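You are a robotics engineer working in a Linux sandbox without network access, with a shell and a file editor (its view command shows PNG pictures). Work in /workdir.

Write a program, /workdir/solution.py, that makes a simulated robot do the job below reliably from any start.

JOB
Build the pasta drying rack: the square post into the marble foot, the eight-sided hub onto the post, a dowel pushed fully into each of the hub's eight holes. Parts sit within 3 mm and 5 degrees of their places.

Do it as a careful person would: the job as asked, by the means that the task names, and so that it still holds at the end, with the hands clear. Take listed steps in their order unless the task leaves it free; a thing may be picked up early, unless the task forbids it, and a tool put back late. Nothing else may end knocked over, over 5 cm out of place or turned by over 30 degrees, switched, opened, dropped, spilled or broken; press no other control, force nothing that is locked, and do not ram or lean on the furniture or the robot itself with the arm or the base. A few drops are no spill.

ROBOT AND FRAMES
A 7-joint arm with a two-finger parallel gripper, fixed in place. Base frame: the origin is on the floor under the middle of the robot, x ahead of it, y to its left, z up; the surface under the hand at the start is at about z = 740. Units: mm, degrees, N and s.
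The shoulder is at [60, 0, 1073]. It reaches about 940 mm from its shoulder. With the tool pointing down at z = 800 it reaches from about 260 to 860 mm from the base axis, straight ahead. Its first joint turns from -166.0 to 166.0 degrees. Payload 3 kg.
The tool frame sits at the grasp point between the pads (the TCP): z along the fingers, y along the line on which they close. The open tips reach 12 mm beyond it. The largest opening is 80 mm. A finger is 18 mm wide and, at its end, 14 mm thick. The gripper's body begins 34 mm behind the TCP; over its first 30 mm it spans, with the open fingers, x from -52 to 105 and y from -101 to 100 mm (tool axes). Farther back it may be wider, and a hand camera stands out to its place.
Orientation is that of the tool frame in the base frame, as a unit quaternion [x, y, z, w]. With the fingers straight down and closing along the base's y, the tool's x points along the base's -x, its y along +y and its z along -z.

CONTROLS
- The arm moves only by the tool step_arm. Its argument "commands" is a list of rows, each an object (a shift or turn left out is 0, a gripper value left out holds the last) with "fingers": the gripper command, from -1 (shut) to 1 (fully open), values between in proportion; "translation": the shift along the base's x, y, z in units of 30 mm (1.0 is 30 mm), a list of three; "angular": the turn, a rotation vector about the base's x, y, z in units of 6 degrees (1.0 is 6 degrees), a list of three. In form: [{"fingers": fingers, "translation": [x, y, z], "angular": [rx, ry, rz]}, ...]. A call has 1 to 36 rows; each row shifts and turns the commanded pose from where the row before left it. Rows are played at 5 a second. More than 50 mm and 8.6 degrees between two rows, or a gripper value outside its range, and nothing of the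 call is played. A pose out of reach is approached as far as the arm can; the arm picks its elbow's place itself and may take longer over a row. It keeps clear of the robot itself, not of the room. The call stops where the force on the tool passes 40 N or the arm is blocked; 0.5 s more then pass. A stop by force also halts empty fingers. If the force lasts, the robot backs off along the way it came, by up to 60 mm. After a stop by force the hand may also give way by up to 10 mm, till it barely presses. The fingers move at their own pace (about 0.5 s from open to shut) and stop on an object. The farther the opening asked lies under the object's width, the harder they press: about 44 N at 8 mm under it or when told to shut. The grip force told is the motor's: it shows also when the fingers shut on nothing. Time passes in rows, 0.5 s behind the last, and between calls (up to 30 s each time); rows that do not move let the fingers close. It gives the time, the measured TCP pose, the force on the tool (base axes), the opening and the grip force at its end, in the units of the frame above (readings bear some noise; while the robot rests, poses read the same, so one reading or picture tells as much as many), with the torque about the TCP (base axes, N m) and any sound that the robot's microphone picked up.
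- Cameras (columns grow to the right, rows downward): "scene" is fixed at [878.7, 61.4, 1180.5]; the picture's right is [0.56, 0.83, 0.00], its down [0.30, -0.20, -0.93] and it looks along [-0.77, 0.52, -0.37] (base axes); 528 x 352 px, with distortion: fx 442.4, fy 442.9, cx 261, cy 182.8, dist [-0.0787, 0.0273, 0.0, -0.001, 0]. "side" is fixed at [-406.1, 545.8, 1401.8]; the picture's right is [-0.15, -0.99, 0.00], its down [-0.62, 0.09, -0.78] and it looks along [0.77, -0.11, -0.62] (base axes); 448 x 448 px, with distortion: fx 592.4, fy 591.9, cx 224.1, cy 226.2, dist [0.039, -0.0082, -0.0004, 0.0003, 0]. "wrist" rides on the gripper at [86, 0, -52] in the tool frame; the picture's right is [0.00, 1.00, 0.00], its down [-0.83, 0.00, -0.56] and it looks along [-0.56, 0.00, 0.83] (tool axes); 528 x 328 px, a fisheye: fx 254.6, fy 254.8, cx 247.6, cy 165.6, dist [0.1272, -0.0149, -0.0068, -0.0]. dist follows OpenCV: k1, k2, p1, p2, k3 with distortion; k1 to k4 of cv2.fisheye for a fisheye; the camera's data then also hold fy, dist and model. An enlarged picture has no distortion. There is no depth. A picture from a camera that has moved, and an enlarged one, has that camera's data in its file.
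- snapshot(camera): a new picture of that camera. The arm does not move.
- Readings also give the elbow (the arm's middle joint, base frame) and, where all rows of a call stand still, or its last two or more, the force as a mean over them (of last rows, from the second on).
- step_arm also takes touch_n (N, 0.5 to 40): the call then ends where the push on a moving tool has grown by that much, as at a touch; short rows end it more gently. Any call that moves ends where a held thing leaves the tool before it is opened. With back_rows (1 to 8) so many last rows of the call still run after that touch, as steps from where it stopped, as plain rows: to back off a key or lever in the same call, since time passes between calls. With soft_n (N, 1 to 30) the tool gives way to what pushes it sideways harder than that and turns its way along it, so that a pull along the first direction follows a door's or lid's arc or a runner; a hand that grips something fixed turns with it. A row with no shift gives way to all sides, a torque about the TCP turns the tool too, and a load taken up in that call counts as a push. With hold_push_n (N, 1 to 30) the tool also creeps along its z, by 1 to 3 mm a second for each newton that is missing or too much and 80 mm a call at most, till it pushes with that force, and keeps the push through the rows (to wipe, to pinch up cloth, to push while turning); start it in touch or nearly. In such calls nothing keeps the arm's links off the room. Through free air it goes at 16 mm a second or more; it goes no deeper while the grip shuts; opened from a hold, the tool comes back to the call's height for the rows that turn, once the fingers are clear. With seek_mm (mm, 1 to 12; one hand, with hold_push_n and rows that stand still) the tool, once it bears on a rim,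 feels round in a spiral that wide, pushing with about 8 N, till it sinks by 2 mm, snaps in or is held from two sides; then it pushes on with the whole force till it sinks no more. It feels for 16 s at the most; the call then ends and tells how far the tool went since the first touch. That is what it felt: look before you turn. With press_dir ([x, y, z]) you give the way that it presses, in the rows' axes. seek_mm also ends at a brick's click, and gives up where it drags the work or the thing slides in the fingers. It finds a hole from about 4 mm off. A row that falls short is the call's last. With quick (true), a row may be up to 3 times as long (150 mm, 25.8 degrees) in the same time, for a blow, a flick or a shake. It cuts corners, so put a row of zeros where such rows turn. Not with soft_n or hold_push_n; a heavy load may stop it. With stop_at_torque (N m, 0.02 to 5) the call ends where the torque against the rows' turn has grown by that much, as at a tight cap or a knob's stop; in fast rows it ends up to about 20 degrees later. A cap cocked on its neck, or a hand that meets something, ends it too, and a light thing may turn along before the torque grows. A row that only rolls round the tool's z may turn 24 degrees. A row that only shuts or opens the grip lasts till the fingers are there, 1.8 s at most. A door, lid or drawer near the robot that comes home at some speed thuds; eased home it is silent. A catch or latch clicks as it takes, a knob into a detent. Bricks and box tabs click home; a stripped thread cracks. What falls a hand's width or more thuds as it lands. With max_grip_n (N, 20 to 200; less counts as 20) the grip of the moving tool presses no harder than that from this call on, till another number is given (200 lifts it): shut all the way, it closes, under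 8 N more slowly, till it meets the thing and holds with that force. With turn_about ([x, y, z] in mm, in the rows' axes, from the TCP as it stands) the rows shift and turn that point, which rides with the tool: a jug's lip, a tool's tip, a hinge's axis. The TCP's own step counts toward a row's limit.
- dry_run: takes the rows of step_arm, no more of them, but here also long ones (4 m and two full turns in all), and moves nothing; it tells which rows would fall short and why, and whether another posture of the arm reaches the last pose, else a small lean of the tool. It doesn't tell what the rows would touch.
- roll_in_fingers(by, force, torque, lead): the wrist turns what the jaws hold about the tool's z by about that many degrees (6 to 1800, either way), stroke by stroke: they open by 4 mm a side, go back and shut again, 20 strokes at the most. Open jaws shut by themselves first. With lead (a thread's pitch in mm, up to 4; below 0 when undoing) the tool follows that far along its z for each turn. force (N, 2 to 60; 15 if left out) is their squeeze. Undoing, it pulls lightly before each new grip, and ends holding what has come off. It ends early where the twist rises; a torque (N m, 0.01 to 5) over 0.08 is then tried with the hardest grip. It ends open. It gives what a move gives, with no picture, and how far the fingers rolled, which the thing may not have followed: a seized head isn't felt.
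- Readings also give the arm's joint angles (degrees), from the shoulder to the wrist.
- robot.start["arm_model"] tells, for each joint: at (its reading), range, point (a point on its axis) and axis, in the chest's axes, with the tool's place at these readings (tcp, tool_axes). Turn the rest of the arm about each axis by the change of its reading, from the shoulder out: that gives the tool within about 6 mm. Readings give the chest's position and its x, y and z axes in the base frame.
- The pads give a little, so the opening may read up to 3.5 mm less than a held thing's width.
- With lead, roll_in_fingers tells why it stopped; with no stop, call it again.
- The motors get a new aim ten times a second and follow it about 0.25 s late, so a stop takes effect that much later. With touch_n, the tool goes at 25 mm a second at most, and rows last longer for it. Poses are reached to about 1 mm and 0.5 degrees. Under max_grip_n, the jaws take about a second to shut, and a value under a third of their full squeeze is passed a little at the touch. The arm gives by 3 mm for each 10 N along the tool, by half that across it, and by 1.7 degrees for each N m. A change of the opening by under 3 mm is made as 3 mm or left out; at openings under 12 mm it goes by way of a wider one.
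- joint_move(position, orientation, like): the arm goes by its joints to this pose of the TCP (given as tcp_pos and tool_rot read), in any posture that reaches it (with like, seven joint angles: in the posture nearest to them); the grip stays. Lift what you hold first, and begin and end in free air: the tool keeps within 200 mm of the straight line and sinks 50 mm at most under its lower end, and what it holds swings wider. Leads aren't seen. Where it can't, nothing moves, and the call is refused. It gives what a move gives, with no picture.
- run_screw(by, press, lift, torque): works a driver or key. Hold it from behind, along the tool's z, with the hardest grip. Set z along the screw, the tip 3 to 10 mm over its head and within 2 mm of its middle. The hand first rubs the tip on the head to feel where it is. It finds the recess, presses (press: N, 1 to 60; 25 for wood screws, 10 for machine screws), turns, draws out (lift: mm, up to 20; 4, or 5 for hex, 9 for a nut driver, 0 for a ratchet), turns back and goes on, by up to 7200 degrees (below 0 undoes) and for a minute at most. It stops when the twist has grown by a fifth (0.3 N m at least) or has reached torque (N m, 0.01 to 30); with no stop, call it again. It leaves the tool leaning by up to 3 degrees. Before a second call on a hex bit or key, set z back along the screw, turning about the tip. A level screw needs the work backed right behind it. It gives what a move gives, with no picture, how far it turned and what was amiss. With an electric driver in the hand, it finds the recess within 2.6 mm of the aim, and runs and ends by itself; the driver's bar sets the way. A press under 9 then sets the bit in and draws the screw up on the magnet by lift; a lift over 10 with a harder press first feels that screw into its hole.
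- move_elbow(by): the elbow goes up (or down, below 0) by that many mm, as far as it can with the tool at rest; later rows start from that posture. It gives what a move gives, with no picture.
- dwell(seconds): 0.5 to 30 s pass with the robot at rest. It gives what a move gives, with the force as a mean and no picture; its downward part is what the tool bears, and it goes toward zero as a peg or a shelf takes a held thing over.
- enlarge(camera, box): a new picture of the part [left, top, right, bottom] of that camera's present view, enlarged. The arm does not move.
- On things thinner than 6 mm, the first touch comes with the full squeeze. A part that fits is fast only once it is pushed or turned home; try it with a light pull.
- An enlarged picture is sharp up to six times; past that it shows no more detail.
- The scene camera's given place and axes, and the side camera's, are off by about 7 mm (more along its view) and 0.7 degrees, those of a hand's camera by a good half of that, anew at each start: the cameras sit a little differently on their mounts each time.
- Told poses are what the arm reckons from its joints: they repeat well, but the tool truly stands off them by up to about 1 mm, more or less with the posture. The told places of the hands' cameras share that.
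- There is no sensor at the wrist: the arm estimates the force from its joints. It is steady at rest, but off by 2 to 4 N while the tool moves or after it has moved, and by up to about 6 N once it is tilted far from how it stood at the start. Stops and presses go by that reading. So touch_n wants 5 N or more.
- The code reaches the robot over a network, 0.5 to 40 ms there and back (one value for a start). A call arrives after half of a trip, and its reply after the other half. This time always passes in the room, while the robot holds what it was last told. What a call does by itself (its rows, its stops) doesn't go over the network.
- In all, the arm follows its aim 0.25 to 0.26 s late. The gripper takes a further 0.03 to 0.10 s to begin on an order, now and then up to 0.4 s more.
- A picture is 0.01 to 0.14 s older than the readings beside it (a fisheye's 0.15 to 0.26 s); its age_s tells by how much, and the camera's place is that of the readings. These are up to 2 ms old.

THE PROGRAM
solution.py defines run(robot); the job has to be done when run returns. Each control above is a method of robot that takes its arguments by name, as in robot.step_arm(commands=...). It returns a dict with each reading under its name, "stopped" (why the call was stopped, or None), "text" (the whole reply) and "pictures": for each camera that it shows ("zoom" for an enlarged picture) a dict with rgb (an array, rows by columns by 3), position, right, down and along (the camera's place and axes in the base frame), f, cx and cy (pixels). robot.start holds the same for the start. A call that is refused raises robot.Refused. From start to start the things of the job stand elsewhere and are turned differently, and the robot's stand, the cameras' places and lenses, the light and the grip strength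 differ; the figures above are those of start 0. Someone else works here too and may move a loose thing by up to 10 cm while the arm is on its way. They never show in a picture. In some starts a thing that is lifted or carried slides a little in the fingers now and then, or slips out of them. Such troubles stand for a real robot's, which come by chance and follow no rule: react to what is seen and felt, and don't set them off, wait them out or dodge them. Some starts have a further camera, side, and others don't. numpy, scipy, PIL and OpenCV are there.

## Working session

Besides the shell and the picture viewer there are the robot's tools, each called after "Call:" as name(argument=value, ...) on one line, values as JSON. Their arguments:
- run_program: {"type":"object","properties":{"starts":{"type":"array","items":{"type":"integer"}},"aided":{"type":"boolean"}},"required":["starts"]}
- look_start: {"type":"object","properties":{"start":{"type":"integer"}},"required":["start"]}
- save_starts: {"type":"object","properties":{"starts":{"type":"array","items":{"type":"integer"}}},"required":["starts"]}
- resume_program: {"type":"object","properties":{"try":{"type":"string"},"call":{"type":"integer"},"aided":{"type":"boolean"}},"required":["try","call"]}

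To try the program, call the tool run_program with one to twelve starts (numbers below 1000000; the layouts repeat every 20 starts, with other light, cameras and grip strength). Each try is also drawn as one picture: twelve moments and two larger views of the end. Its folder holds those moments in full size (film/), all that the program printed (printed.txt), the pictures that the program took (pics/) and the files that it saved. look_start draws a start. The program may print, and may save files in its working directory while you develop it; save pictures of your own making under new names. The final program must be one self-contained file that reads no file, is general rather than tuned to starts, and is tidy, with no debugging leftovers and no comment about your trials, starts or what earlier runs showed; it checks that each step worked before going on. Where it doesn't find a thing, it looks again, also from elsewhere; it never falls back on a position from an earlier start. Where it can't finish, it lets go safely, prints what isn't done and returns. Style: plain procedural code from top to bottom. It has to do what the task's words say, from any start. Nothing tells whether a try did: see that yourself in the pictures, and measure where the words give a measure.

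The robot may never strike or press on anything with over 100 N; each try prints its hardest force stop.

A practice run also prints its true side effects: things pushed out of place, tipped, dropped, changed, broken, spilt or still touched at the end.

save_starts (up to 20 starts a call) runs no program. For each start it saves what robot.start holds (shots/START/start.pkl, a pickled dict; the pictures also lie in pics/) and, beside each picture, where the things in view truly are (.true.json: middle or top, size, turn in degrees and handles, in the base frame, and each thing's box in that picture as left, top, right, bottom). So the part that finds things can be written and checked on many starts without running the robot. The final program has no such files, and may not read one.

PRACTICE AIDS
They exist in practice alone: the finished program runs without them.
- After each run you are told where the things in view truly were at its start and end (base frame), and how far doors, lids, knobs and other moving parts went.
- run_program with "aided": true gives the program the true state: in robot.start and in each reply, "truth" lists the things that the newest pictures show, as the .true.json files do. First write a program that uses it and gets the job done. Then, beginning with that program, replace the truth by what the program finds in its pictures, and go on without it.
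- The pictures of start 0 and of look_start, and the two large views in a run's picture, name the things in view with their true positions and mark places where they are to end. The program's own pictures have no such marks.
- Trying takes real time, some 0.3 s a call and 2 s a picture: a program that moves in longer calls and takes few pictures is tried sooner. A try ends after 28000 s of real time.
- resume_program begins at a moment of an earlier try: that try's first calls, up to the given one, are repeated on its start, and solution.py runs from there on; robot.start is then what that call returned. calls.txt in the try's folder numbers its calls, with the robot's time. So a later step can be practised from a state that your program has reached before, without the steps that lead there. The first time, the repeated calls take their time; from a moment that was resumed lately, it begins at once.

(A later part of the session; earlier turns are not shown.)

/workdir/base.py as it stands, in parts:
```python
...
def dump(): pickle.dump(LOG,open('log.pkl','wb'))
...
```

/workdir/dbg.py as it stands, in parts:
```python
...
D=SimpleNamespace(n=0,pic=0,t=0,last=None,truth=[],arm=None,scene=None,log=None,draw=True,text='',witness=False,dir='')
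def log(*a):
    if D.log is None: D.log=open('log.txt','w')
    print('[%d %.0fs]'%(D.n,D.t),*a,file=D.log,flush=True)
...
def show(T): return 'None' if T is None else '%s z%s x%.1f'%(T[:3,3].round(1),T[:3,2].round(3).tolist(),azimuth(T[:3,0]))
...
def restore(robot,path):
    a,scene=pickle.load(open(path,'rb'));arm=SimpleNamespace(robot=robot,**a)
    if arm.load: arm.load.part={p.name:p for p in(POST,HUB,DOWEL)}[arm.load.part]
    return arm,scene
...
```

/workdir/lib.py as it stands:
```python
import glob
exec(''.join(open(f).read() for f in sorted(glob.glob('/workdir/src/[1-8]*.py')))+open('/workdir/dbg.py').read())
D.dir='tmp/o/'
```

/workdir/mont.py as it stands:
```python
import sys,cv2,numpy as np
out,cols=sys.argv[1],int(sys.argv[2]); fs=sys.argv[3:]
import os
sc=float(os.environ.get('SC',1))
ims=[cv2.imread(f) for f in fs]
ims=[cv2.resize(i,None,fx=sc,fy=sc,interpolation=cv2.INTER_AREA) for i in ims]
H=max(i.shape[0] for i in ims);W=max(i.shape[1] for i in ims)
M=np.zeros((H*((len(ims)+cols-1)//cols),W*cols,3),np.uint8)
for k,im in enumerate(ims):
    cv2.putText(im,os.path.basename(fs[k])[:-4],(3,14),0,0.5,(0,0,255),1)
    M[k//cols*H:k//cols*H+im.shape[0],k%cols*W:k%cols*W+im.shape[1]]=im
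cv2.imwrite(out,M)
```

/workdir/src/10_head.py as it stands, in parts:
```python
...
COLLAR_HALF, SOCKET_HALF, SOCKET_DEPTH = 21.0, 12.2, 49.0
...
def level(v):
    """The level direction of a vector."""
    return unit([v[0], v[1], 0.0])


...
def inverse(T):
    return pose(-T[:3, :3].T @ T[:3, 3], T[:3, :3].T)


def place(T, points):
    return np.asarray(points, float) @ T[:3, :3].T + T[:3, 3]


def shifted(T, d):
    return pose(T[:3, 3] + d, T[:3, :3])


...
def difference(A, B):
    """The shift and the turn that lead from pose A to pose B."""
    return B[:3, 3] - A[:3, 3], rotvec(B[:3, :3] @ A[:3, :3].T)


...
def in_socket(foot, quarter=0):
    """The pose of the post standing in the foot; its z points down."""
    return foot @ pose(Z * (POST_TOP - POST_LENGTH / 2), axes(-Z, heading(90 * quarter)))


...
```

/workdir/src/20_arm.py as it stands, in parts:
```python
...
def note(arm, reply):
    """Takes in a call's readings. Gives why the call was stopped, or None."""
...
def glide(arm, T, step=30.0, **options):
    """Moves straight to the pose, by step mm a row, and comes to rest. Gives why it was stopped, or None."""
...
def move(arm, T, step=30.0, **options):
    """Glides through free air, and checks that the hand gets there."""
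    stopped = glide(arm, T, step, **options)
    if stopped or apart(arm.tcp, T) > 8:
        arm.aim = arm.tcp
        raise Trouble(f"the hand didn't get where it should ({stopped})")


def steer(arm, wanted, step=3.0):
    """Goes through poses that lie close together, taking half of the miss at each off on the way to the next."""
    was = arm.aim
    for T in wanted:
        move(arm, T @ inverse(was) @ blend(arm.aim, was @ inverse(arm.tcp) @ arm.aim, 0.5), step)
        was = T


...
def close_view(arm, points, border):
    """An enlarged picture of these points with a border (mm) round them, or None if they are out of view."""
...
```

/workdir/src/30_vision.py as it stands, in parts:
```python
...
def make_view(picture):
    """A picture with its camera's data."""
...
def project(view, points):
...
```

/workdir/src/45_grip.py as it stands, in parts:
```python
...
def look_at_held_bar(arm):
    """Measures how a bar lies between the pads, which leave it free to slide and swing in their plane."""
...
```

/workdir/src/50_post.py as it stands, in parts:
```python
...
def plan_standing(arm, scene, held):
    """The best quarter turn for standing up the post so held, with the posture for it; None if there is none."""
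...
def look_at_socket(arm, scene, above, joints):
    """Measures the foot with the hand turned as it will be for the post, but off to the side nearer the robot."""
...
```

View /workdir/tmp/m.jpg

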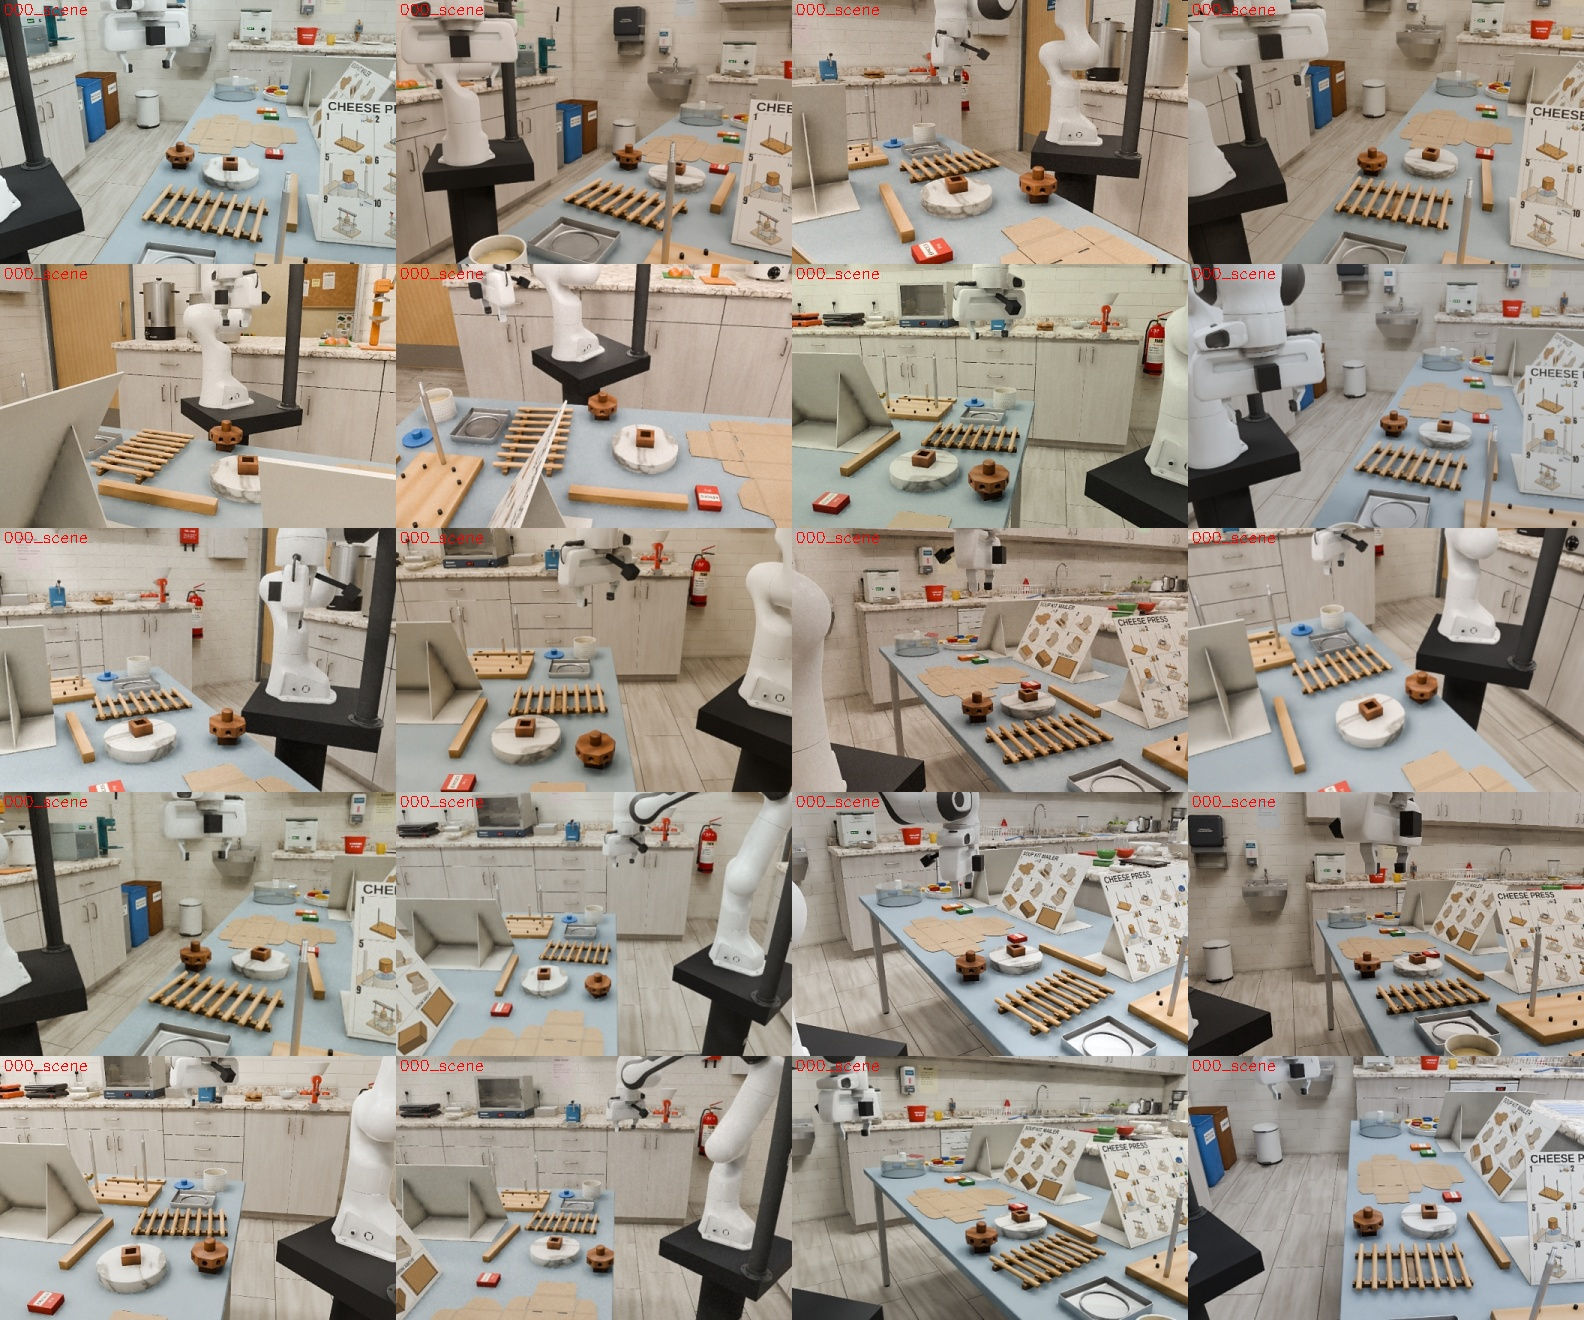

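```bash
cd /workdir; cat mk.sh; ls runs/019_start13/state* runs/019_start9/state* | head -20; cat > exp7.py <<'E'

def room_zoom(arm,name,points,border):
    lens=make_view(arm.robot.start0['pictures'][name]) if name in getattr(arm.robot.start0,'get')('pictures',{}) else make_view(arm.robot.snapshot(camera=name)['pictures'][name])
    px=project(lens,points);pad=border*lens.focal[0]/np.linalg.norm(points[0]-lens.camera[:3,3])
    box=np.r_[px.min(0)-pad,px.max(0)+pad]
    pic=arm.robot.enlarge(camera=name,box=[int(round(b)) for b in box])['pictures']['zoom']
    v=make_view(pic);D.pic+=1;cv2.imwrite('z%03d_%s.png'%(D.pic,name),pic['rgb'][...,::-1]);pickle.dump((pic,arm.tcp,arm.load.held,D.scene.foot),open('z%03d_%s.pkl'%(D.pic,name),'wb'));log('zoom',D.pic,name,box.round())
def EXPERIMENT(arm,scene):
    D.arm,D.scene=arm,scene
    quarter,joints=plan_standing(arm,scene,arm.load.held)
    def hand_at(gap): return shifted(in_socket(scene.foot,quarter),Z*(SOCKET_DEPTH+gap))@inverse(arm.load.held)
    look_at_socket(arm,scene,hand_at(60),joints)
    move(arm,hand_at(60),20);move(arm,hand_at(25),10);look_at_held_bar(arm)
    move(arm,hand_at(13),5);steer(arm,[hand_at(10),hand_at(7),hand_at(4)])
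    log('miss',*difference(hand_at(4),arm.tcp),'tool axes',show(arm.tcp),arm.tcp[:3,1])
    top=place(scene.foot,[Z*55,Z*95,Z*30])
    for n in('scene','side'):
        room_zoom(arm,n,top,40);log([ (t['name'],t['centre'],t['yaw'],t['tilt']) for t in D.truth if t['name'][-4:] in('post','foot')],'believed',show(arm.tcp@arm.load.held))
    above=arm.aim;home=in_socket(scene.foot,quarter);out=level(above[:3,2]);side=level(above[:3,1])
    for a,b in [(0,0),(-2,0),(2,0),(-4,0),(4,0),(-6,0),(6,0),(-3,2),(-3,-2),(-5,2),(-5,-2),(3,2),(3,-2)]:
        move(arm,shifted(above,out*a+side*b),2);f0=arm.force;t0=arm.tcp
        s=glide(arm,shifted(arm.aim,-Z*16),1.5,touch_n=8)
        log('hop',a,b,'height %.1f'%((arm.tcp@arm.load.held-home)[2,3]-49),'dF',arm.force-f0,'drift',(arm.tcp-t0)[:3,3]@np.array([out,side]).T,'turn',difference(t0,arm.tcp)[1],bool(s))
        if (a,b)==(0,0):
            for n in('scene','side'): room_zoom(arm,n,top,40)
        glide(arm,shifted(above,out*a+side*b),3)
    look_at_held_bar(arm)
E
./mk.sh exp7.py; echo 019_start13/state_0315_stand_post.pkl > resume.txt; grep -n "^315\|^ 315" runs/019_start13/calls.txt | head -2
```

```text
#!/bin/bash
cat src/[1-8]*.py dbg.py "$@" > solution.py; python3 -m py_compile solution.py
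runs/019_start13/state_0000_survey.pkl
runs/019_start13/state_0047_pick_post.pkl
runs/019_start13/state_0065_stand_post.pkl
runs/019_start13/state_0118_survey.pkl
runs/019_start13/state_0135_stand_post.pkl
runs/019_start13/state_0192_survey.pkl
runs/019_start13/state_0209_stand_post.pkl
runs/019_start13/state_0264_let_go.pkl
runs/019_start13/state_0274_survey.pkl
runs/019_start13/state_0297_pick_post.pkl
runs/019_start13/state_0315_stand_post.pkl
runs/019_start13/state_0368_survey.pkl
runs/019_start13/state_0383_stand_post.pkl
runs/019_start13/state_0438_survey.pkl
runs/019_start13/state_0455_stand_post.pkl
runs/019_start13/state_0510_let_go.pkl
runs/019_start13/state_0520_survey.pkl
runs/019_start13/state_0542_pick_post.pkl
runs/019_start13/state_0560_stand_post.pkl
runs/019_start13/state_0606_survey.pkl
315:315 450.5 s step_arm
```

Call:
resume_program(try="019_start13", call=315, aided=true)

```text
start 13: the program crashed; ended at 452 s after 1 calls; force stops 0; side effects: pasta post is still touched; picture: runs/020_start13/film.png
truly, at the start (base frame, mm): marble foot middle [388.0, 641.0, 767.0], turned 50.0 degrees; square post middle [515.0, 712.0, 752.0], turned -41.0 degrees; eight-sided hub middle [225.0, 543.0, 779.0], turned -14.0 degrees; dowel middle [384.0, 356.0, 758.0], turned 39.0 degrees; dowel middle [410.0, 377.0, 758.0], turned 39.0 degrees; dowel middle [436.0, 399.0, 758.0], turned 39.0 degrees; dowel middle [463.0, 420.0, 758.0], turned 39.0 degrees; dowel middle [489.0, 442.0, 758.0], turned 39.0 degrees; dowel middle [515.0, 464.0, 758.0], turned 39.0 degrees; dowel middle [541.0, 485.0, 758.0], turned 39.0 degrees; dowel middle [568.0, 507.0, 758.0], turned 39.0 degrees; whey pan middle [615.0, 290.0, 751.0], turned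 45.0 degrees; dowel rest middle [476.0, 432.0, 749.0], turned -51.0 degrees; curd mould middle [686.0, 148.0, 773.0], turned 45.0 degrees
truly, at the end (base frame, mm): marble foot middle [388.0, 641.0, 767.0], turned 50.0 degrees; square post middle [286.0, 383.0, 977.0], turned 147.0 degrees; eight-sided hub middle [225.0, 543.0, 779.0], turned -14.0 degrees; dowel middle [384.0, 356.0, 758.0], turned 39.0 degrees; dowel middle [410.0, 377.0, 758.0], turned 39.0 degrees; dowel middle [436.0, 399.0, 758.0], turned 39.0 degrees; dowel middle [463.0, 420.0, 758.0], turned 39.0 degrees; dowel middle [489.0, 442.0, 758.0], turned 39.0 degrees; dowel middle [515.0, 464.0, 758.0], turned 39.0 degrees; dowel middle [542.0, 485.0, 758.0], turned 39.0 degrees; dowel middle [568.0, 507.0, 758.0], turned 39.0 degrees; dowel rest middle [476.0, 432.0, 749.0], turned -51.0 degrees; whey pan middle [615.0, 290.0, 751.0], turned 45.0 degrees; brown mailer right inner wall middle [202.0, 695.0, 741.0], turned to 0.0 degrees (shut 90.0, open 0.0)
truly, parts that move: brown mailer right inner wall turns from 90 (shut) to 0 (open) degrees: 0 at the start, 0 to 0 on the way, 0 at the end; brown mailer right wall top turns from 90 (shut) to 0 (open) degrees: 0 at the start, 0 to 0 on the way, 0 at the end; brown mailer right outer wall turns from 90 (shut) to 0 (open) degrees: -0 at the start, -0 to -0 on the way, -0 at the end; brown mailer right back ear turns from 90 (shut) to 0 (open) degrees: 0 at the start, 0 to 0 on the way, 0 at the end; brown mailer right front ear turns from 90 (shut) to 0 (open) degrees: -0 at the start, -0 to -0 on the way, -0 at the end; brown mailer right lid wing turns from 90 (shut) to 0 (open) degrees: 0 at the start, 0 to 0 on the way, 0 at the end
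Traceback (most recent call last):
  File "solution.py", line 1822, in run
    if 'EXPERIMENT' in globals(): return EXPERIMENT(arm,scene)
                                         ~~~~~~~~~~^^^^^^^^^^^
  File "solution.py", line 1842, in EXPERIMENT
    look_at_socket(arm,scene,hand_at(60),joints)
    ~~~~~~~~~~~~~~^^^^^^^^^^^^^^^^^^^^^^^^^^^^^^
  File "solution.py", line 1321, in look_at_socket
    travel(arm, scene, T, there)
    ~~~~~~^^^^^^^^^^^^^^^^^^^^^^
  File "solution.py", line 957, in travel
    rise(arm, scene)
    ~~~~^^^^^^^^^^^^
  File "solution.py", line 945, in rise
    move(arm, T, 30 if gap > 5 else 5, **({} if gap > 5 else {"touch_n": 10}))
    ~~~~^^^^^^^^^^^^^^^^^^^^^^^^^^^^^^^^^^^^^^^^^^^^^^^^^^^^^^^^^^^^^^^^^^^^^^
  File "solution.py", line 300, in move
    raise Trouble(f"the hand didn't get where it should ({stopped})")
<run_path>.Trouble: the hand didn't get where it should (None)
```

```bash
cd /workdir; cat runs/020_start13/log.txt | cut -c1-300; tail -5 runs/020_start13/calls.txt; sed -n 310,322p runs/019_start13/calls.txt; python3 - <<'E'
from lib import *
arm,scene=restore(None,'runs/019_start13/state_0315_stand_post.pkl')
print(show(arm.tcp),show(arm.aim),arm.joints)
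E
```

```text
[316 452s] !! TROUBLE the hand didn't get where it should (None) ['_run_code', '<module>', 'run', 'EXPERIMENT', 'look_at_socket', 'travel', 'rise', 'move'] 
312 444.5 s step_arm
313 447.2 s joint_move
314 448.6 s step_arm
315 450.5 s step_arm
316 452.4 s step_arm
310 439.9 s step_arm
311 442.6 s step_arm
312 444.5 s step_arm
313 447.2 s joint_move
314 448.6 s step_arm
315 450.5 s step_arm
316 450.5 s enlarge
317 453.3 s step_arm
318 455.0 s step_arm
319 455.1 s enlarge
320 455.1 s enlarge
321 456.7 s step_arm
322 457.9 s step_arm
[ 392.3  539.4 1141.5] z[0.152, 0.156, -0.976] x152.7 [ 391.5  539.  1141. ] z[0.153, 0.158, -0.976] x152.7 [ 56.5   5.9   2.7 104.1  -3.7  57.8  87.7]
```

Call:
resume_program(try="019_start13", call=311, aided=true)

```text
start 13: the program ran to its end; ended at 526 s after 62 calls; force stops 0; side effects: pasta post is still touched; picture: runs/021_start13/film.png
truly, at the start (base frame, mm): marble foot middle [388.0, 641.0, 767.0], turned 50.0 degrees; square post middle [515.0, 712.0, 752.0], turned -41.0 degrees; eight-sided hub middle [225.0, 543.0, 779.0], turned -14.0 degrees; dowel middle [384.0, 356.0, 758.0], turned 39.0 degrees; dowel middle [410.0, 377.0, 758.0], turned 39.0 degrees; dowel middle [436.0, 399.0, 758.0], turned 39.0 degrees; dowel middle [463.0, 420.0, 758.0], turned 39.0 degrees; dowel middle [489.0, 442.0, 758.0], turned 39.0 degrees; dowel middle [515.0, 464.0, 758.0], turned 39.0 degrees; dowel middle [541.0, 485.0, 758.0], turned 39.0 degrees; dowel middle [568.0, 507.0, 758.0], turned 39.0 degrees; whey pan middle [615.0, 290.0, 751.0], turned 45.0 degrees; dowel rest middle [476.0, 432.0, 749.0], turned -51.0 degrees; curd mould middle [686.0, 148.0, 773.0], turned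 45.0 degrees
truly, at the end (base frame, mm): marble foot middle [388.0, 641.0, 767.0], turned 50.0 degrees; square post middle [385.0, 641.0, 920.0], turned 144.0 degrees; eight-sided hub middle [225.0, 543.0, 779.0], turned -14.0 degrees; dowel middle [384.0, 356.0, 758.0], turned 39.0 degrees; dowel middle [410.0, 377.0, 758.0], turned 39.0 degrees; dowel middle [436.0, 399.0, 758.0], turned 39.0 degrees; dowel middle [463.0, 420.0, 758.0], turned 39.0 degrees; dowel middle [489.0, 442.0, 758.0], turned 39.0 degrees; dowel middle [515.0, 464.0, 758.0], turned 39.0 degrees; dowel middle [542.0, 485.0, 758.0], turned 39.0 degrees; dowel middle [568.0, 507.0, 758.0], turned 39.0 degrees; spice box middle [350.0, 824.0, 749.0], turned -45.0 degrees; brown mailer right inner wall middle [202.0, 695.0, 741.0], turned to 0.0 degrees (shut 90.0, open 0.0); dowel rest middle [476.0, 432.0, 749.0], turned -51.0 degrees; brown mailer right wall top middle [180.0, 717.0, 741.0], turned to 0.0 degrees (shut 90.0, open 0.0); brown mailer right back ear middle [214.0, 806.0, 741.0], turned to 0.0 degrees (shut 90.0, open 0.0)
truly, parts that move: brown mailer right inner wall turns from 90 (shut) to 0 (open) degrees: 0 at the start, 0 to 0 on the way, 0 at the end; brown mailer right wall top turns from 90 (shut) to 0 (open) degrees: 0 at the start, 0 to 0 on the way, 0 at the end; brown mailer right outer wall turns from 90 (shut) to 0 (open) degrees: -0 at the start, -0 to -0 on the way, -0 at the end; brown mailer right back ear turns from 90 (shut) to 0 (open) degrees: 0 at the start, 0 to 0 on the way, 0 at the end; brown mailer right front ear turns from 90 (shut) to 0 (open) degrees: -0 at the start, -0 to -0 on the way, -0 at the end; brown mailer right lid wing turns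 from 90 (shut) to 0 (open) degrees: 0 at the start, 0 to 0 on the way, 0 at the end
```

```bash
cd /workdir; grep -v STOPPED runs/021_start13/log.txt | cut -c1-330; SC=1 python3 mont.py tmp/m.jpg 2 runs/021_start13/z*.png
```

```text
[317 447s]    jump [ 339.  439. 1141.] like [ 33.   7.  -0. 122.  79. 103.  50.] got [ 31.   7.   2. 122.  79. 103.  49.]
[320 450s]   locate foot [389.8 641.6 741.3] z[-0.002, -0.001, 1.0] x50.2 moved [ 1.6 -0.1 -1.1] q 0.94 d001 TRUE  foot [388.0, 641.0, 767.0] yaw 50.0 tilt 0
[324 455s]   in hand post tip [-150.33    0.85   17.05] change [ 0.    0.18 -0.64] turn [-0.   -0.09 -0.07] op 23.3 q -1.00 d002 d003
[328 461s] miss [-0.32 -0.1   0.19] [-0.07 -0.06 -0.08] tool axes [402.  629.8 950.8] z[-0.766, 0.643, -0.001] x160.0 [0.64 0.77 0.  ]
[330 461s] zoom 4 scene [179. 211. 212. 265.]
[330 461s] [('marble foot', [388.0, 641.0, 767.0], 50.0, 0), ('square post', [388.0, 640.0, 920.0], 145.0, 180)] believed [389.3 641.4 920.4] z[0.003, -0.0, -1.0] x-39.9
[332 461s] zoom 5 side [159. 277. 206. 345.]
[332 461s] [('marble foot', [388.0, 641.0, 767.0], 50.0, 0), ('square post', [388.0, 640.0, 920.0], 145.0, 180)] believed [389.3 641.4 920.4] z[0.003, -0.0, -1.0] x-39.9
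[334 464s] hop 0 0 height -1.1 dF [ 0.15 -0.76  2.08] drift [-0.04  0.42] turn [-0.    0.    0.15] True
[336 464s] zoom 6 scene [179. 211. 212. 265.]
[338 464s] zoom 7 side [159. 277. 206. 345.]
[341 469s] hop -2 0 height -0.9 dF [ 0.94 -0.57  3.18] drift [-0.85 -0.08] turn [0. 0. 0.] True
[344 473s] hop 2 0 height -1.7 dF [-0.12  0.61  3.79] drift [-0.45  0.24] turn [-0.08  0.03 -0.08] True
[347 479s] hop -4 0 height -1.2 dF [ 1.14 -1.43  1.5 ] drift [0.24 0.45] turn [-0.08  0.03 -0.08] True
[350 484s] hop 4 0 height -1.2 dF [-0.93 -0.74  2.66] drift [-0.54 -0.33] turn [ 0.21  0.1  -0.  ] True
[353 489s] hop -6 0 height -1.3 dF [-0.88 -0.53  1.03] drift [0.04 0.36] turn [0.03 0.08 0.03] True
[356 495s] hop 6 0 height -1.1 dF [0.9  0.02 2.33] drift [-0.04  0.42] turn [0.03 0.08 0.03] True
[359 500s] hop -3 2 height -1.1 dF [-0.14 -0.15  3.07] drift [0.06 0.08] turn [0. 0. 0.] True
[362 505s] hop -3 -2 height -1.2 dF [-1.52  0.55  1.93] drift [0.05 0.22] turn [-0.08  0.03  0.08] True
[365 510s] hop -5 2 height -1.3 dF [1.29 1.1  1.32] drift [-0.19  0.55] turn [0. 0. 0.] True
[368 514s] hop -5 -2 height -1.1 dF [-1.26 -0.53  1.9 ] drift [-0.38 -0.46] turn [ 0.1   0.05 -0.1 ] True
[371 520s] hop 3 2 height -0.9 dF [-0.34  1.49  2.22] drift [-0.35  0.68] turn [0. 0. 0.] True
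[374 525s] hop 3 -2 height -1.1 dF [-1.93 -0.29  2.03] drift [-0.22  0.05] turn [0. 0. 0.] True
[377 526s]   in hand post tip [-150.33    0.96   16.29] change [ 0.    0.11 -0.77] turn [ 0.04 -0.23  0.06] op 23.3 q -0.99 d008 d009
```

View /workdir/tmp/m.jpg

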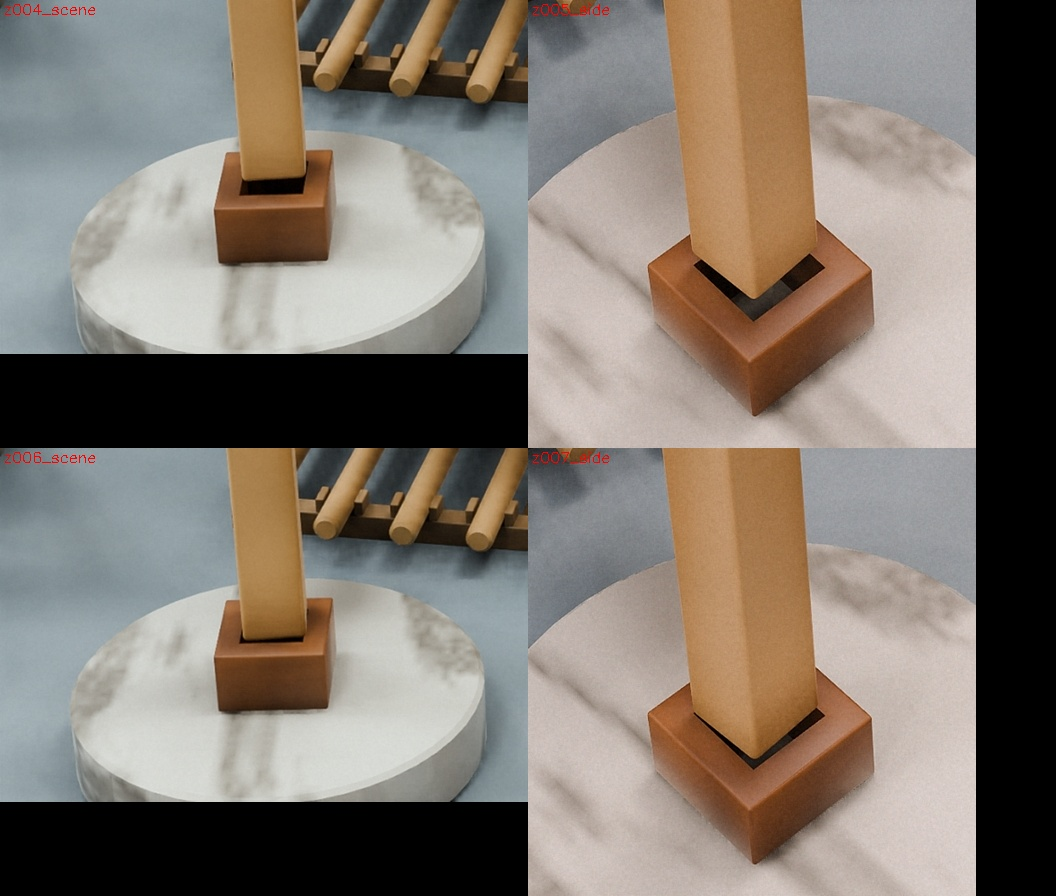

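```bash
cd /workdir; cat > exp7.py <<'E'

def truth_post(arm):
    close_view(arm,np.array([arm.tcp[:3,3]]),30)
    return [(t['centre'],t['yaw'],t['tilt']) for t in D.truth if t['name'][-4:] in('post','foot')],'believed',show(arm.tcp@arm.load.held)
def EXPERIMENT(arm,scene):
    D.arm,D.scene=arm,scene
    quarter,joints=plan_standing(arm,scene,arm.load.held)
    def hand_at(gap): return shifted(in_socket(scene.foot,quarter),Z*(SOCKET_DEPTH+gap))@inverse(arm.load.held)
    look_at_socket(arm,scene,hand_at(60),joints)
    move(arm,hand_at(60),20);move(arm,hand_at(25),10)
    home=in_socket(scene.foot,quarter)
    def height(): return (arm.tcp@arm.load.held-home)[2,3]-49
    for a,b in [(0,0),(-2,0),(2,0),(0,2),(0,-2),(3.5,0),(-3.5,0),(2,2)]:
        look_at_held_bar(arm);log(truth_post(arm))
        move(arm,hand_at(13),5);steer(arm,[hand_at(10),hand_at(7),hand_at(4)])
        above=arm.aim;out=level(above[:3,2]);side=level(above[:3,1])
        move(arm,shifted(above,out*a+side*b),2);f0=arm.force;t0=arm.tcp
        s=glide(arm,shifted(arm.aim,-Z*12),1.5,touch_n=8)
        tr=['%.1f'%height()]
        for k in range(9):
            if height()<-6: break
            c=(arm.tcp@arm.load.held)[:3,3]-arm.tcp[:3,3]
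            r=arm.robot.step_arm(commands=[{'angular':[0,0,-0.5/6]}]*2+[{}],hold_push_n=max(1,f0[2]+8),press_dir=[0,0,-1],turn_about=c.tolist());note(arm,r);arm.aim=arm.tcp
            tr.append('%.1f:%.1f(%.0f,%.2f)'%(difference(t0,arm.tcp)[1][2],height(),arm.force[2]-f0[2],r['torque'][2]))
        log('hop',a,b,'f0',f0,*tr,'drift',(arm.tcp-t0)[:3,3]@np.array([out,side]).T)
        log(truth_post(arm))
        glide(arm,shifted(arm.aim,Z*(20-height())),3)
        move(arm,hand_at(25),5)
E
./mk.sh exp7.py
```

```text
(no output)
```

Call:
resume_program(try="019_start13", call=311, aided=true)

```text
start 13: the program ran to its end; ended at 619 s after 159 calls; force stops 0; side effects: pasta post is still touched; picture: runs/022_start13/film.png
truly, at the start (base frame, mm): marble foot middle [388.0, 641.0, 767.0], turned 50.0 degrees; square post middle [515.0, 712.0, 752.0], turned -41.0 degrees; eight-sided hub middle [225.0, 543.0, 779.0], turned -14.0 degrees; dowel middle [384.0, 356.0, 758.0], turned 39.0 degrees; dowel middle [410.0, 377.0, 758.0], turned 39.0 degrees; dowel middle [436.0, 399.0, 758.0], turned 39.0 degrees; dowel middle [463.0, 420.0, 758.0], turned 39.0 degrees; dowel middle [489.0, 442.0, 758.0], turned 39.0 degrees; dowel middle [515.0, 464.0, 758.0], turned 39.0 degrees; dowel middle [541.0, 485.0, 758.0], turned 39.0 degrees; dowel middle [568.0, 507.0, 758.0], turned 39.0 degrees; whey pan middle [615.0, 290.0, 751.0], turned 45.0 degrees; dowel rest middle [476.0, 432.0, 749.0], turned -51.0 degrees; curd mould middle [686.0, 148.0, 773.0], turned 45.0 degrees
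truly, at the end (base frame, mm): marble foot middle [388.0, 641.0, 767.0], turned 50.0 degrees; square post middle [388.0, 639.0, 936.0], turned 143.0 degrees; eight-sided hub middle [225.0, 543.0, 779.0], turned -14.0 degrees; dowel middle [384.0, 356.0, 758.0], turned 39.0 degrees; dowel middle [410.0, 377.0, 758.0], turned 39.0 degrees; dowel middle [436.0, 399.0, 758.0], turned 39.0 degrees; dowel middle [463.0, 420.0, 758.0], turned 39.0 degrees; dowel middle [489.0, 442.0, 758.0], turned 39.0 degrees; dowel middle [515.0, 464.0, 758.0], turned 39.0 degrees; dowel middle [542.0, 485.0, 758.0], turned 39.0 degrees; dowel middle [568.0, 507.0, 758.0], turned 39.0 degrees; spice box middle [350.0, 824.0, 749.0], turned -45.0 degrees; dowel rest middle [476.0, 432.0, 749.0], turned -51.0 degrees; brown mailer right inner wall middle [202.0, 695.0, 741.0], turned to 0.0 degrees (shut 90.0, open 0.0); brown mailer right wall top middle [180.0, 717.0, 741.0], turned to 0.0 degrees (shut 90.0, open 0.0); brown mailer right back ear middle [214.0, 806.0, 741.0], turned to 0.0 degrees (shut 90.0, open 0.0)
truly, parts that move: brown mailer right inner wall turns from 90 (shut) to 0 (open) degrees: 0 at the start, 0 to 0 on the way, 0 at the end; brown mailer right wall top turns from 90 (shut) to 0 (open) degrees: 0 at the start, 0 to 0 on the way, 0 at the end; brown mailer right outer wall turns from 90 (shut) to 0 (open) degrees: -0 at the start, -0 to -0 on the way, -0 at the end; brown mailer right back ear turns from 90 (shut) to 0 (open) degrees: 0 at the start, 0 to 0 on the way, 0 at the end
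```

```bash
cd /workdir; grep -v STOPPED runs/022_start13/log.txt | cut -c1-330
```

```text
[317 447s]    jump [ 339.  439. 1141.] like [ 33.   7.  -0. 122.  79. 103.  50.] got [ 32.   7.   1. 122.  79. 103.  50.]
[320 450s]   locate foot [389.7 642.3 740.2] z[-0.002, -0.002, 1.0] x50.2 moved [ 1.5  0.6 -2.2] q 0.91 d001 TRUE  foot [388.0, 641.0, 767.0] yaw 50.0 tilt 0
[324 455s]   in hand post tip [-150.33    0.84   17.01] change [-0.    0.16 -0.68] turn [ 0.   -0.07 -0.05] op 23.3 q -1.00 d002 d003
[325 455s] ([([388.0, 641.0, 767.0], 50.0, 0), ([388.0, 640.0, 940.0], 145.0, 180)], 'believed', '[389.  641.3 940.7] z[0.001, -0.0, -1.0] x-39.7')
[335 468s] hop 0 0 f0 [-2.4   1.78 -4.76] -0.6 -0.7:-1.7(10,-0.09) -1.6:-1.9(7,-0.19) -2.7:-2.1(5,-0.10) -4.0:-7.0(0,0.01) drift [ 0.19 -1.33]
[336 468s] ([([388.0, 641.0, 767.0], 50.0, 0), ([388.0, 641.0, 908.0], 140.0, 180)], 'believed', '[389.2 642.2 908.3] z[0.001, 0.006, -1.0] x-43.9')
[340 472s]   in hand post tip [-150.33    0.77   16.83] change [ 0.   -0.07 -0.18] turn [ 0.03 -0.16  0.11] op 23.3 q -0.99 d004 d005
[341 472s] ([([388.0, 641.0, 767.0], 50.0, 0), ([388.0, 640.0, 940.0], 144.0, 180)], 'believed', '[389.4 641.8 939.9] z[0.006, -0.002, -1.0] x-39.7')
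[356 491s] hop -2 0 f0 [-3.37  4.62 -5.99] -0.1 -0.8:-0.0(10,-0.13) -1.7:-0.1(6,-0.05) -2.5:-0.0(8,-0.13) -3.8:0.0(6,-0.05) -4.7:0.0(5,-0.22) -5.6:-0.0(7,-0.19) -6.8:-0.1(7,-0.21) -8.0:-0.1(6,-0.20) -8.8:0.0(7,-0.13) drift [ 0.75 -2.84]
[357 491s] ([([388.0, 641.0, 767.0], 50.0, 0), ([390.0, 640.0, 915.0], 135.0, 180)], 'believed', '[391.5 641.  915.3] z[0.006, 0.006, -1.0] x-48.6')
[361 495s]   in hand post tip [-150.33    1.03   16.49] change [ 0.    0.26 -0.34] turn [ 0.   -0.15 -0.09] op 23.3 q -1.00 d006 d007
[362 495s] ([([388.0, 641.0, 767.0], 50.0, 0), ([388.0, 640.0, 937.0], 144.0, 180)], 'believed', '[388.9 641.9 936.8] z[0.006, -0.002, -1.0] x-39.8')
[371 506s] hop 2 0 f0 [-1.01  2.77 -3.7 ] -0.9 -1.2:-1.4(7,0.22) -2.1:-2.0(7,0.09) -3.1:-6.3(-0,-0.04) drift [-0.3  -0.67]
[372 506s] ([([388.0, 641.0, 767.0], 50.0, 0), ([388.0, 642.0, 909.0], 141.0, 180)], 'believed', '[388.8 643.2 908.9] z[0.002, -0.003, -1.0] x-42.8')
[376 511s]   in hand post tip [-150.32    0.92   16.03] change [ 0.   -0.11 -0.46] turn [-0.   -0.19  0.03] op 23.3 q -0.97 d008 d009
[377 511s] ([([388.0, 641.0, 767.0], 50.0, 0), ([388.0, 641.0, 941.0], 144.0, 180)], 'believed', '[389.1 642.3 940.8] z[0.0, 0.004, -1.0] x-39.7')
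[392 530s] hop 0 2 f0 [-0.88  3.38 -2.7 ] 0.1 -1.1:0.1(9,0.00) -2.2:-0.0(6,-0.12) -3.3:0.1(6,0.01) -3.9:0.2(7,-0.01) -5.3:-0.0(8,0.01) -6.3:0.0(8,0.01) -7.3:0.0(7,-0.04) -8.1:0.1(8,-0.07) -9.5:-0.1(6,-0.20) drift [ 0.68 -2.92]
[393 530s] ([([388.0, 641.0, 767.0], 50.0, 0), ([389.0, 643.0, 915.0], 134.0, 179)], 'believed', '[390.4 644.4 915.1] z[0.004, 0.017, -1.0] x-49.1')
[397 534s]   in hand post tip [-150.33    0.66   16.4 ] change [-0.   -0.26  0.37] turn [-0.03  0.14  0.01] op 23.3 q -1.00 d010 d011
[398 534s] ([([388.0, 641.0, 767.0], 50.0, 0), ([388.0, 639.0, 936.0], 144.0, 179)], 'believed', '[389.3 640.2 936.4] z[0.003, -0.007, -1.0] x-39.8')
[408 546s] hop 0 -2 f0 [-2.14  5.09 -4.71] -1.6 -0.6:-1.7(8,-0.22) -1.7:-2.0(7,-0.11) -2.8:-5.9(1,0.15) -3.6:-14.1(0,-0.08) drift [ 0.51 -0.95]
[409 546s] ([([388.0, 641.0, 767.0], 50.0, 0), ([388.0, 639.0, 901.0], 140.0, 179)], 'believed', '[388.8 640.6 901.2] z[0.002, 0.007, -1.0] x-43.5')
[413 551s]   in hand post tip [-150.33    1.46   17.65] change [-0.    0.8   1.25] turn [ 0.04  0.41 -0.21] op 23.3 q -1.00 d012 d013
[414 551s] ([([388.0, 641.0, 767.0], 50.0, 0), ([389.0, 641.0, 939.0], 143.0, 180)], 'believed', '[389.9 642.2 939.4] z[-0.003, 0.006, -1.0] x-39.8')
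[429 570s] hop 3.5 0 f0 [-1.21  4.09 -3.17] 0.0 -0.6:0.1(8,0.11) -2.0:-0.0(6,0.10) -2.6:-0.2(6,-0.08) -3.9:-0.2(7,0.04) -4.6:-0.1(6,0.06) -5.6:-0.2(7,0.13) -6.6:-0.2(8,-0.15) -7.5:-0.1(8,-0.09) -8.6:-0.2(5,-0.03) drift [ 0.71 -3.06]
[430 570s] ([([388.0, 641.0, 767.0], 50.0, 0), ([385.0, 643.0, 915.0], 135.0, 179)], 'believed', '[386.3 644.1 915. ] z[-0.005, 0.009, -1.0] x-48.5')
[434 574s]   in hand post tip [-150.33    0.92   17.46] change [-0.   -0.54 -0.18] turn [-0.   -0.07  0.2 ] op 23.3 q -1.00 d014 d015
[435 574s] ([([388.0, 641.0, 767.0], 50.0, 0), ([389.0, 641.0, 937.0], 143.0, 179)], 'believed', '[390.  642.1 936.9] z[0.006, -0.007, -1.0] x-40.0')
[450 593s] hop -3.5 0 f0 [-1.98  3.98 -4.51] -0.2 -1.2:-0.2(7,-0.13) -2.0:-0.2(7,-0.26) -3.1:-0.2(6,-0.04) -4.2:0.0(6,-0.14) -5.2:0.0(8,-0.09) -6.2:0.0(7,-0.21) -7.0:0.0(7,-0.09) -8.2:0.0(7,-0.18) -9.2:0.2(6,0.14) drift [-0.39 -1.88]
[451 593s] ([([388.0, 641.0, 767.0], 50.0, 0), ([392.0, 638.0, 915.0], 134.0, 180)], 'believed', '[393.2 639.9 915.4] z[0.004, 0.004, -1.0] x-48.7')
[455 597s]   in hand post tip [-150.33    0.95   16.73] change [ 0.    0.03 -0.73] turn [ 0.02 -0.19  0.04] op 23.3 q -1.00 d016 d017
[456 597s] ([([388.0, 641.0, 767.0], 50.0, 0), ([388.0, 640.0, 937.0], 143.0, 180)], 'believed', '[388.7 641.6 937. ] z[0.006, -0.0, -1.0] x-39.6')
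[471 615s] hop 2 2 f0 [-1.59  1.47 -4.44] 0.2 -0.9:0.2(7,-0.21) -1.7:0.2(7,-0.25) -2.8:-0.0(6,-0.09) -3.6:-0.0(6,-0.05) -4.6:-0.1(8,-0.05) -5.6:-0.1(7,-0.01) -6.7:-0.0(7,-0.03) -7.7:-0.2(8,-0.08) -8.7:-0.2(7,-0.03) drift [ 0.85 -1.63]
[472 615s] ([([388.0, 641.0, 767.0], 50.0, 0), ([388.0, 644.0, 915.0], 134.0, 180)], 'believed', '[389.3 645.5 915. ] z[0.001, 0.006, -1.0] x-48.8')
```

```bash
cd /workdir; cat off.py; ls runs/019_start13/pics | sed -n 30,50p; cat t7.py
```

```text
from lib import *
import json,glob
_c={}
def pics(run):
    if run not in _c: _c[run]={f:cv2.resize(cv2.imread(f),(24,24),interpolation=cv2.INTER_AREA).astype(float) for f in sorted(glob.glob(f'runs/{run}/pics/*.png'))}
    return _c[run]
def getview(run,n,arm,load=False):
    d=cv2.resize(cv2.imread(glob.glob(f'runs/{run}/d{n:03d}_*.jpg')[0]),(24,24),interpolation=cv2.INTER_AREA).astype(float)
    f=min(pics(run),key=lambda f:abs(pics(run)[f]-d).mean())
    p=json.load(open(f[:-4]+'.json'));p['rgb']=cv2.imread(f)[...,::-1]
    return hand_view(arm,p)
def picview(run,name,arm):
    f=f'runs/{run}/pics/{name}.png';p=json.load(open(f[:-4]+'.json'));p['rgb']=cv2.imread(f)[...,::-1]
    return hand_view(arm,p)
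039_wrist.png
040_zoom.json
040_zoom.png
041_wrist.json
041_wrist.png
042_zoom.json
042_zoom.png
043_zoom.json
043_zoom.png
044_zoom.json
044_zoom.png
045_zoom.json
045_zoom.png
046_zoom.json
046_zoom.png
047_zoom.json
047_zoom.png
048_zoom.json
048_zoom.png
049_zoom.json
049_zoom.png
from t4 import *
import multiprocessing as mp
def one(i):
    arm,scene,card,pu,pv=world(i);t0=time.time();scene.filled={};scene.tried=[]
    try: p=plan_post_grip(arm,scene)
    except Trouble as e: return '%d %s'%(i,e)
    dt=time.time()-t0
    corners,hj,gap=way_up(arm,scene,p.path[0],p.joints,40,None,p.inward)
    g1=cardgap(arm,scene,card,straight(p.path[0],p.path[1],10)+straight(p.path[1],p.path[2],10),p.joints,40)
    g0=cardgap(arm,scene,card,straight(p.path[0],corners[0],20)+straight(*corners,20),p.joints,40)
    own=hand_clearance(p.grip,40,None,obstacles(scene,scene.post),740)
    scene.post=None;load=SimpleNamespace(part=POST,held=p.held);grip=p.grip;held=p.held
    L=shifted(grip,Z*40);c2,hj2,gap2=way_up(arm,scene,L,p.joints,24,load,p.inward)
    g2=cardgap(arm,scene,card,straight(grip,L,10)+straight(L,c2[0],10)+straight(*c2,20),p.joints,24,load)
    k,q=plan_standing(arm,scene,held);low=in_socket(scene.foot,k)@inverse(held)
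    return ' '.join(map(str,(i,'lean %.0f tilt %.0f len %.0f depth %.0f'%(np.degrees(np.arcsin(abs(grip[2,1]))),np.degrees(np.arcsin(held[2,2])),120-inverse(held)[2,3],place(held,Z*inverse(held)[2,3])[2]),'tail %+d'%np.sign(grip[:3,0]@V),'v %.0f'%(grip[:3,3]@V-pv),'stretch %.0f'%stretch_left(arm,grip),'own %.1f up %.0f %.0f card'%(own,gap,gap2),g0,g1,g2,'q',p.joints.round(),'hi',hj.round(),hj2.round(),'stand',q.round(),'dir %.0f'%wrap(azimuth(low[:3,2])-azimuth(-toward_robot(arm,low))),cardgap(arm,scene,card,[shifted(low,Z*z) for z in range(0,300,30)],q,24),'%.1fs'%dt)))
if __name__=='__main__':
    with mp.Pool(2) as p:
        for s in p.map(one,range(20)): print(s)
```

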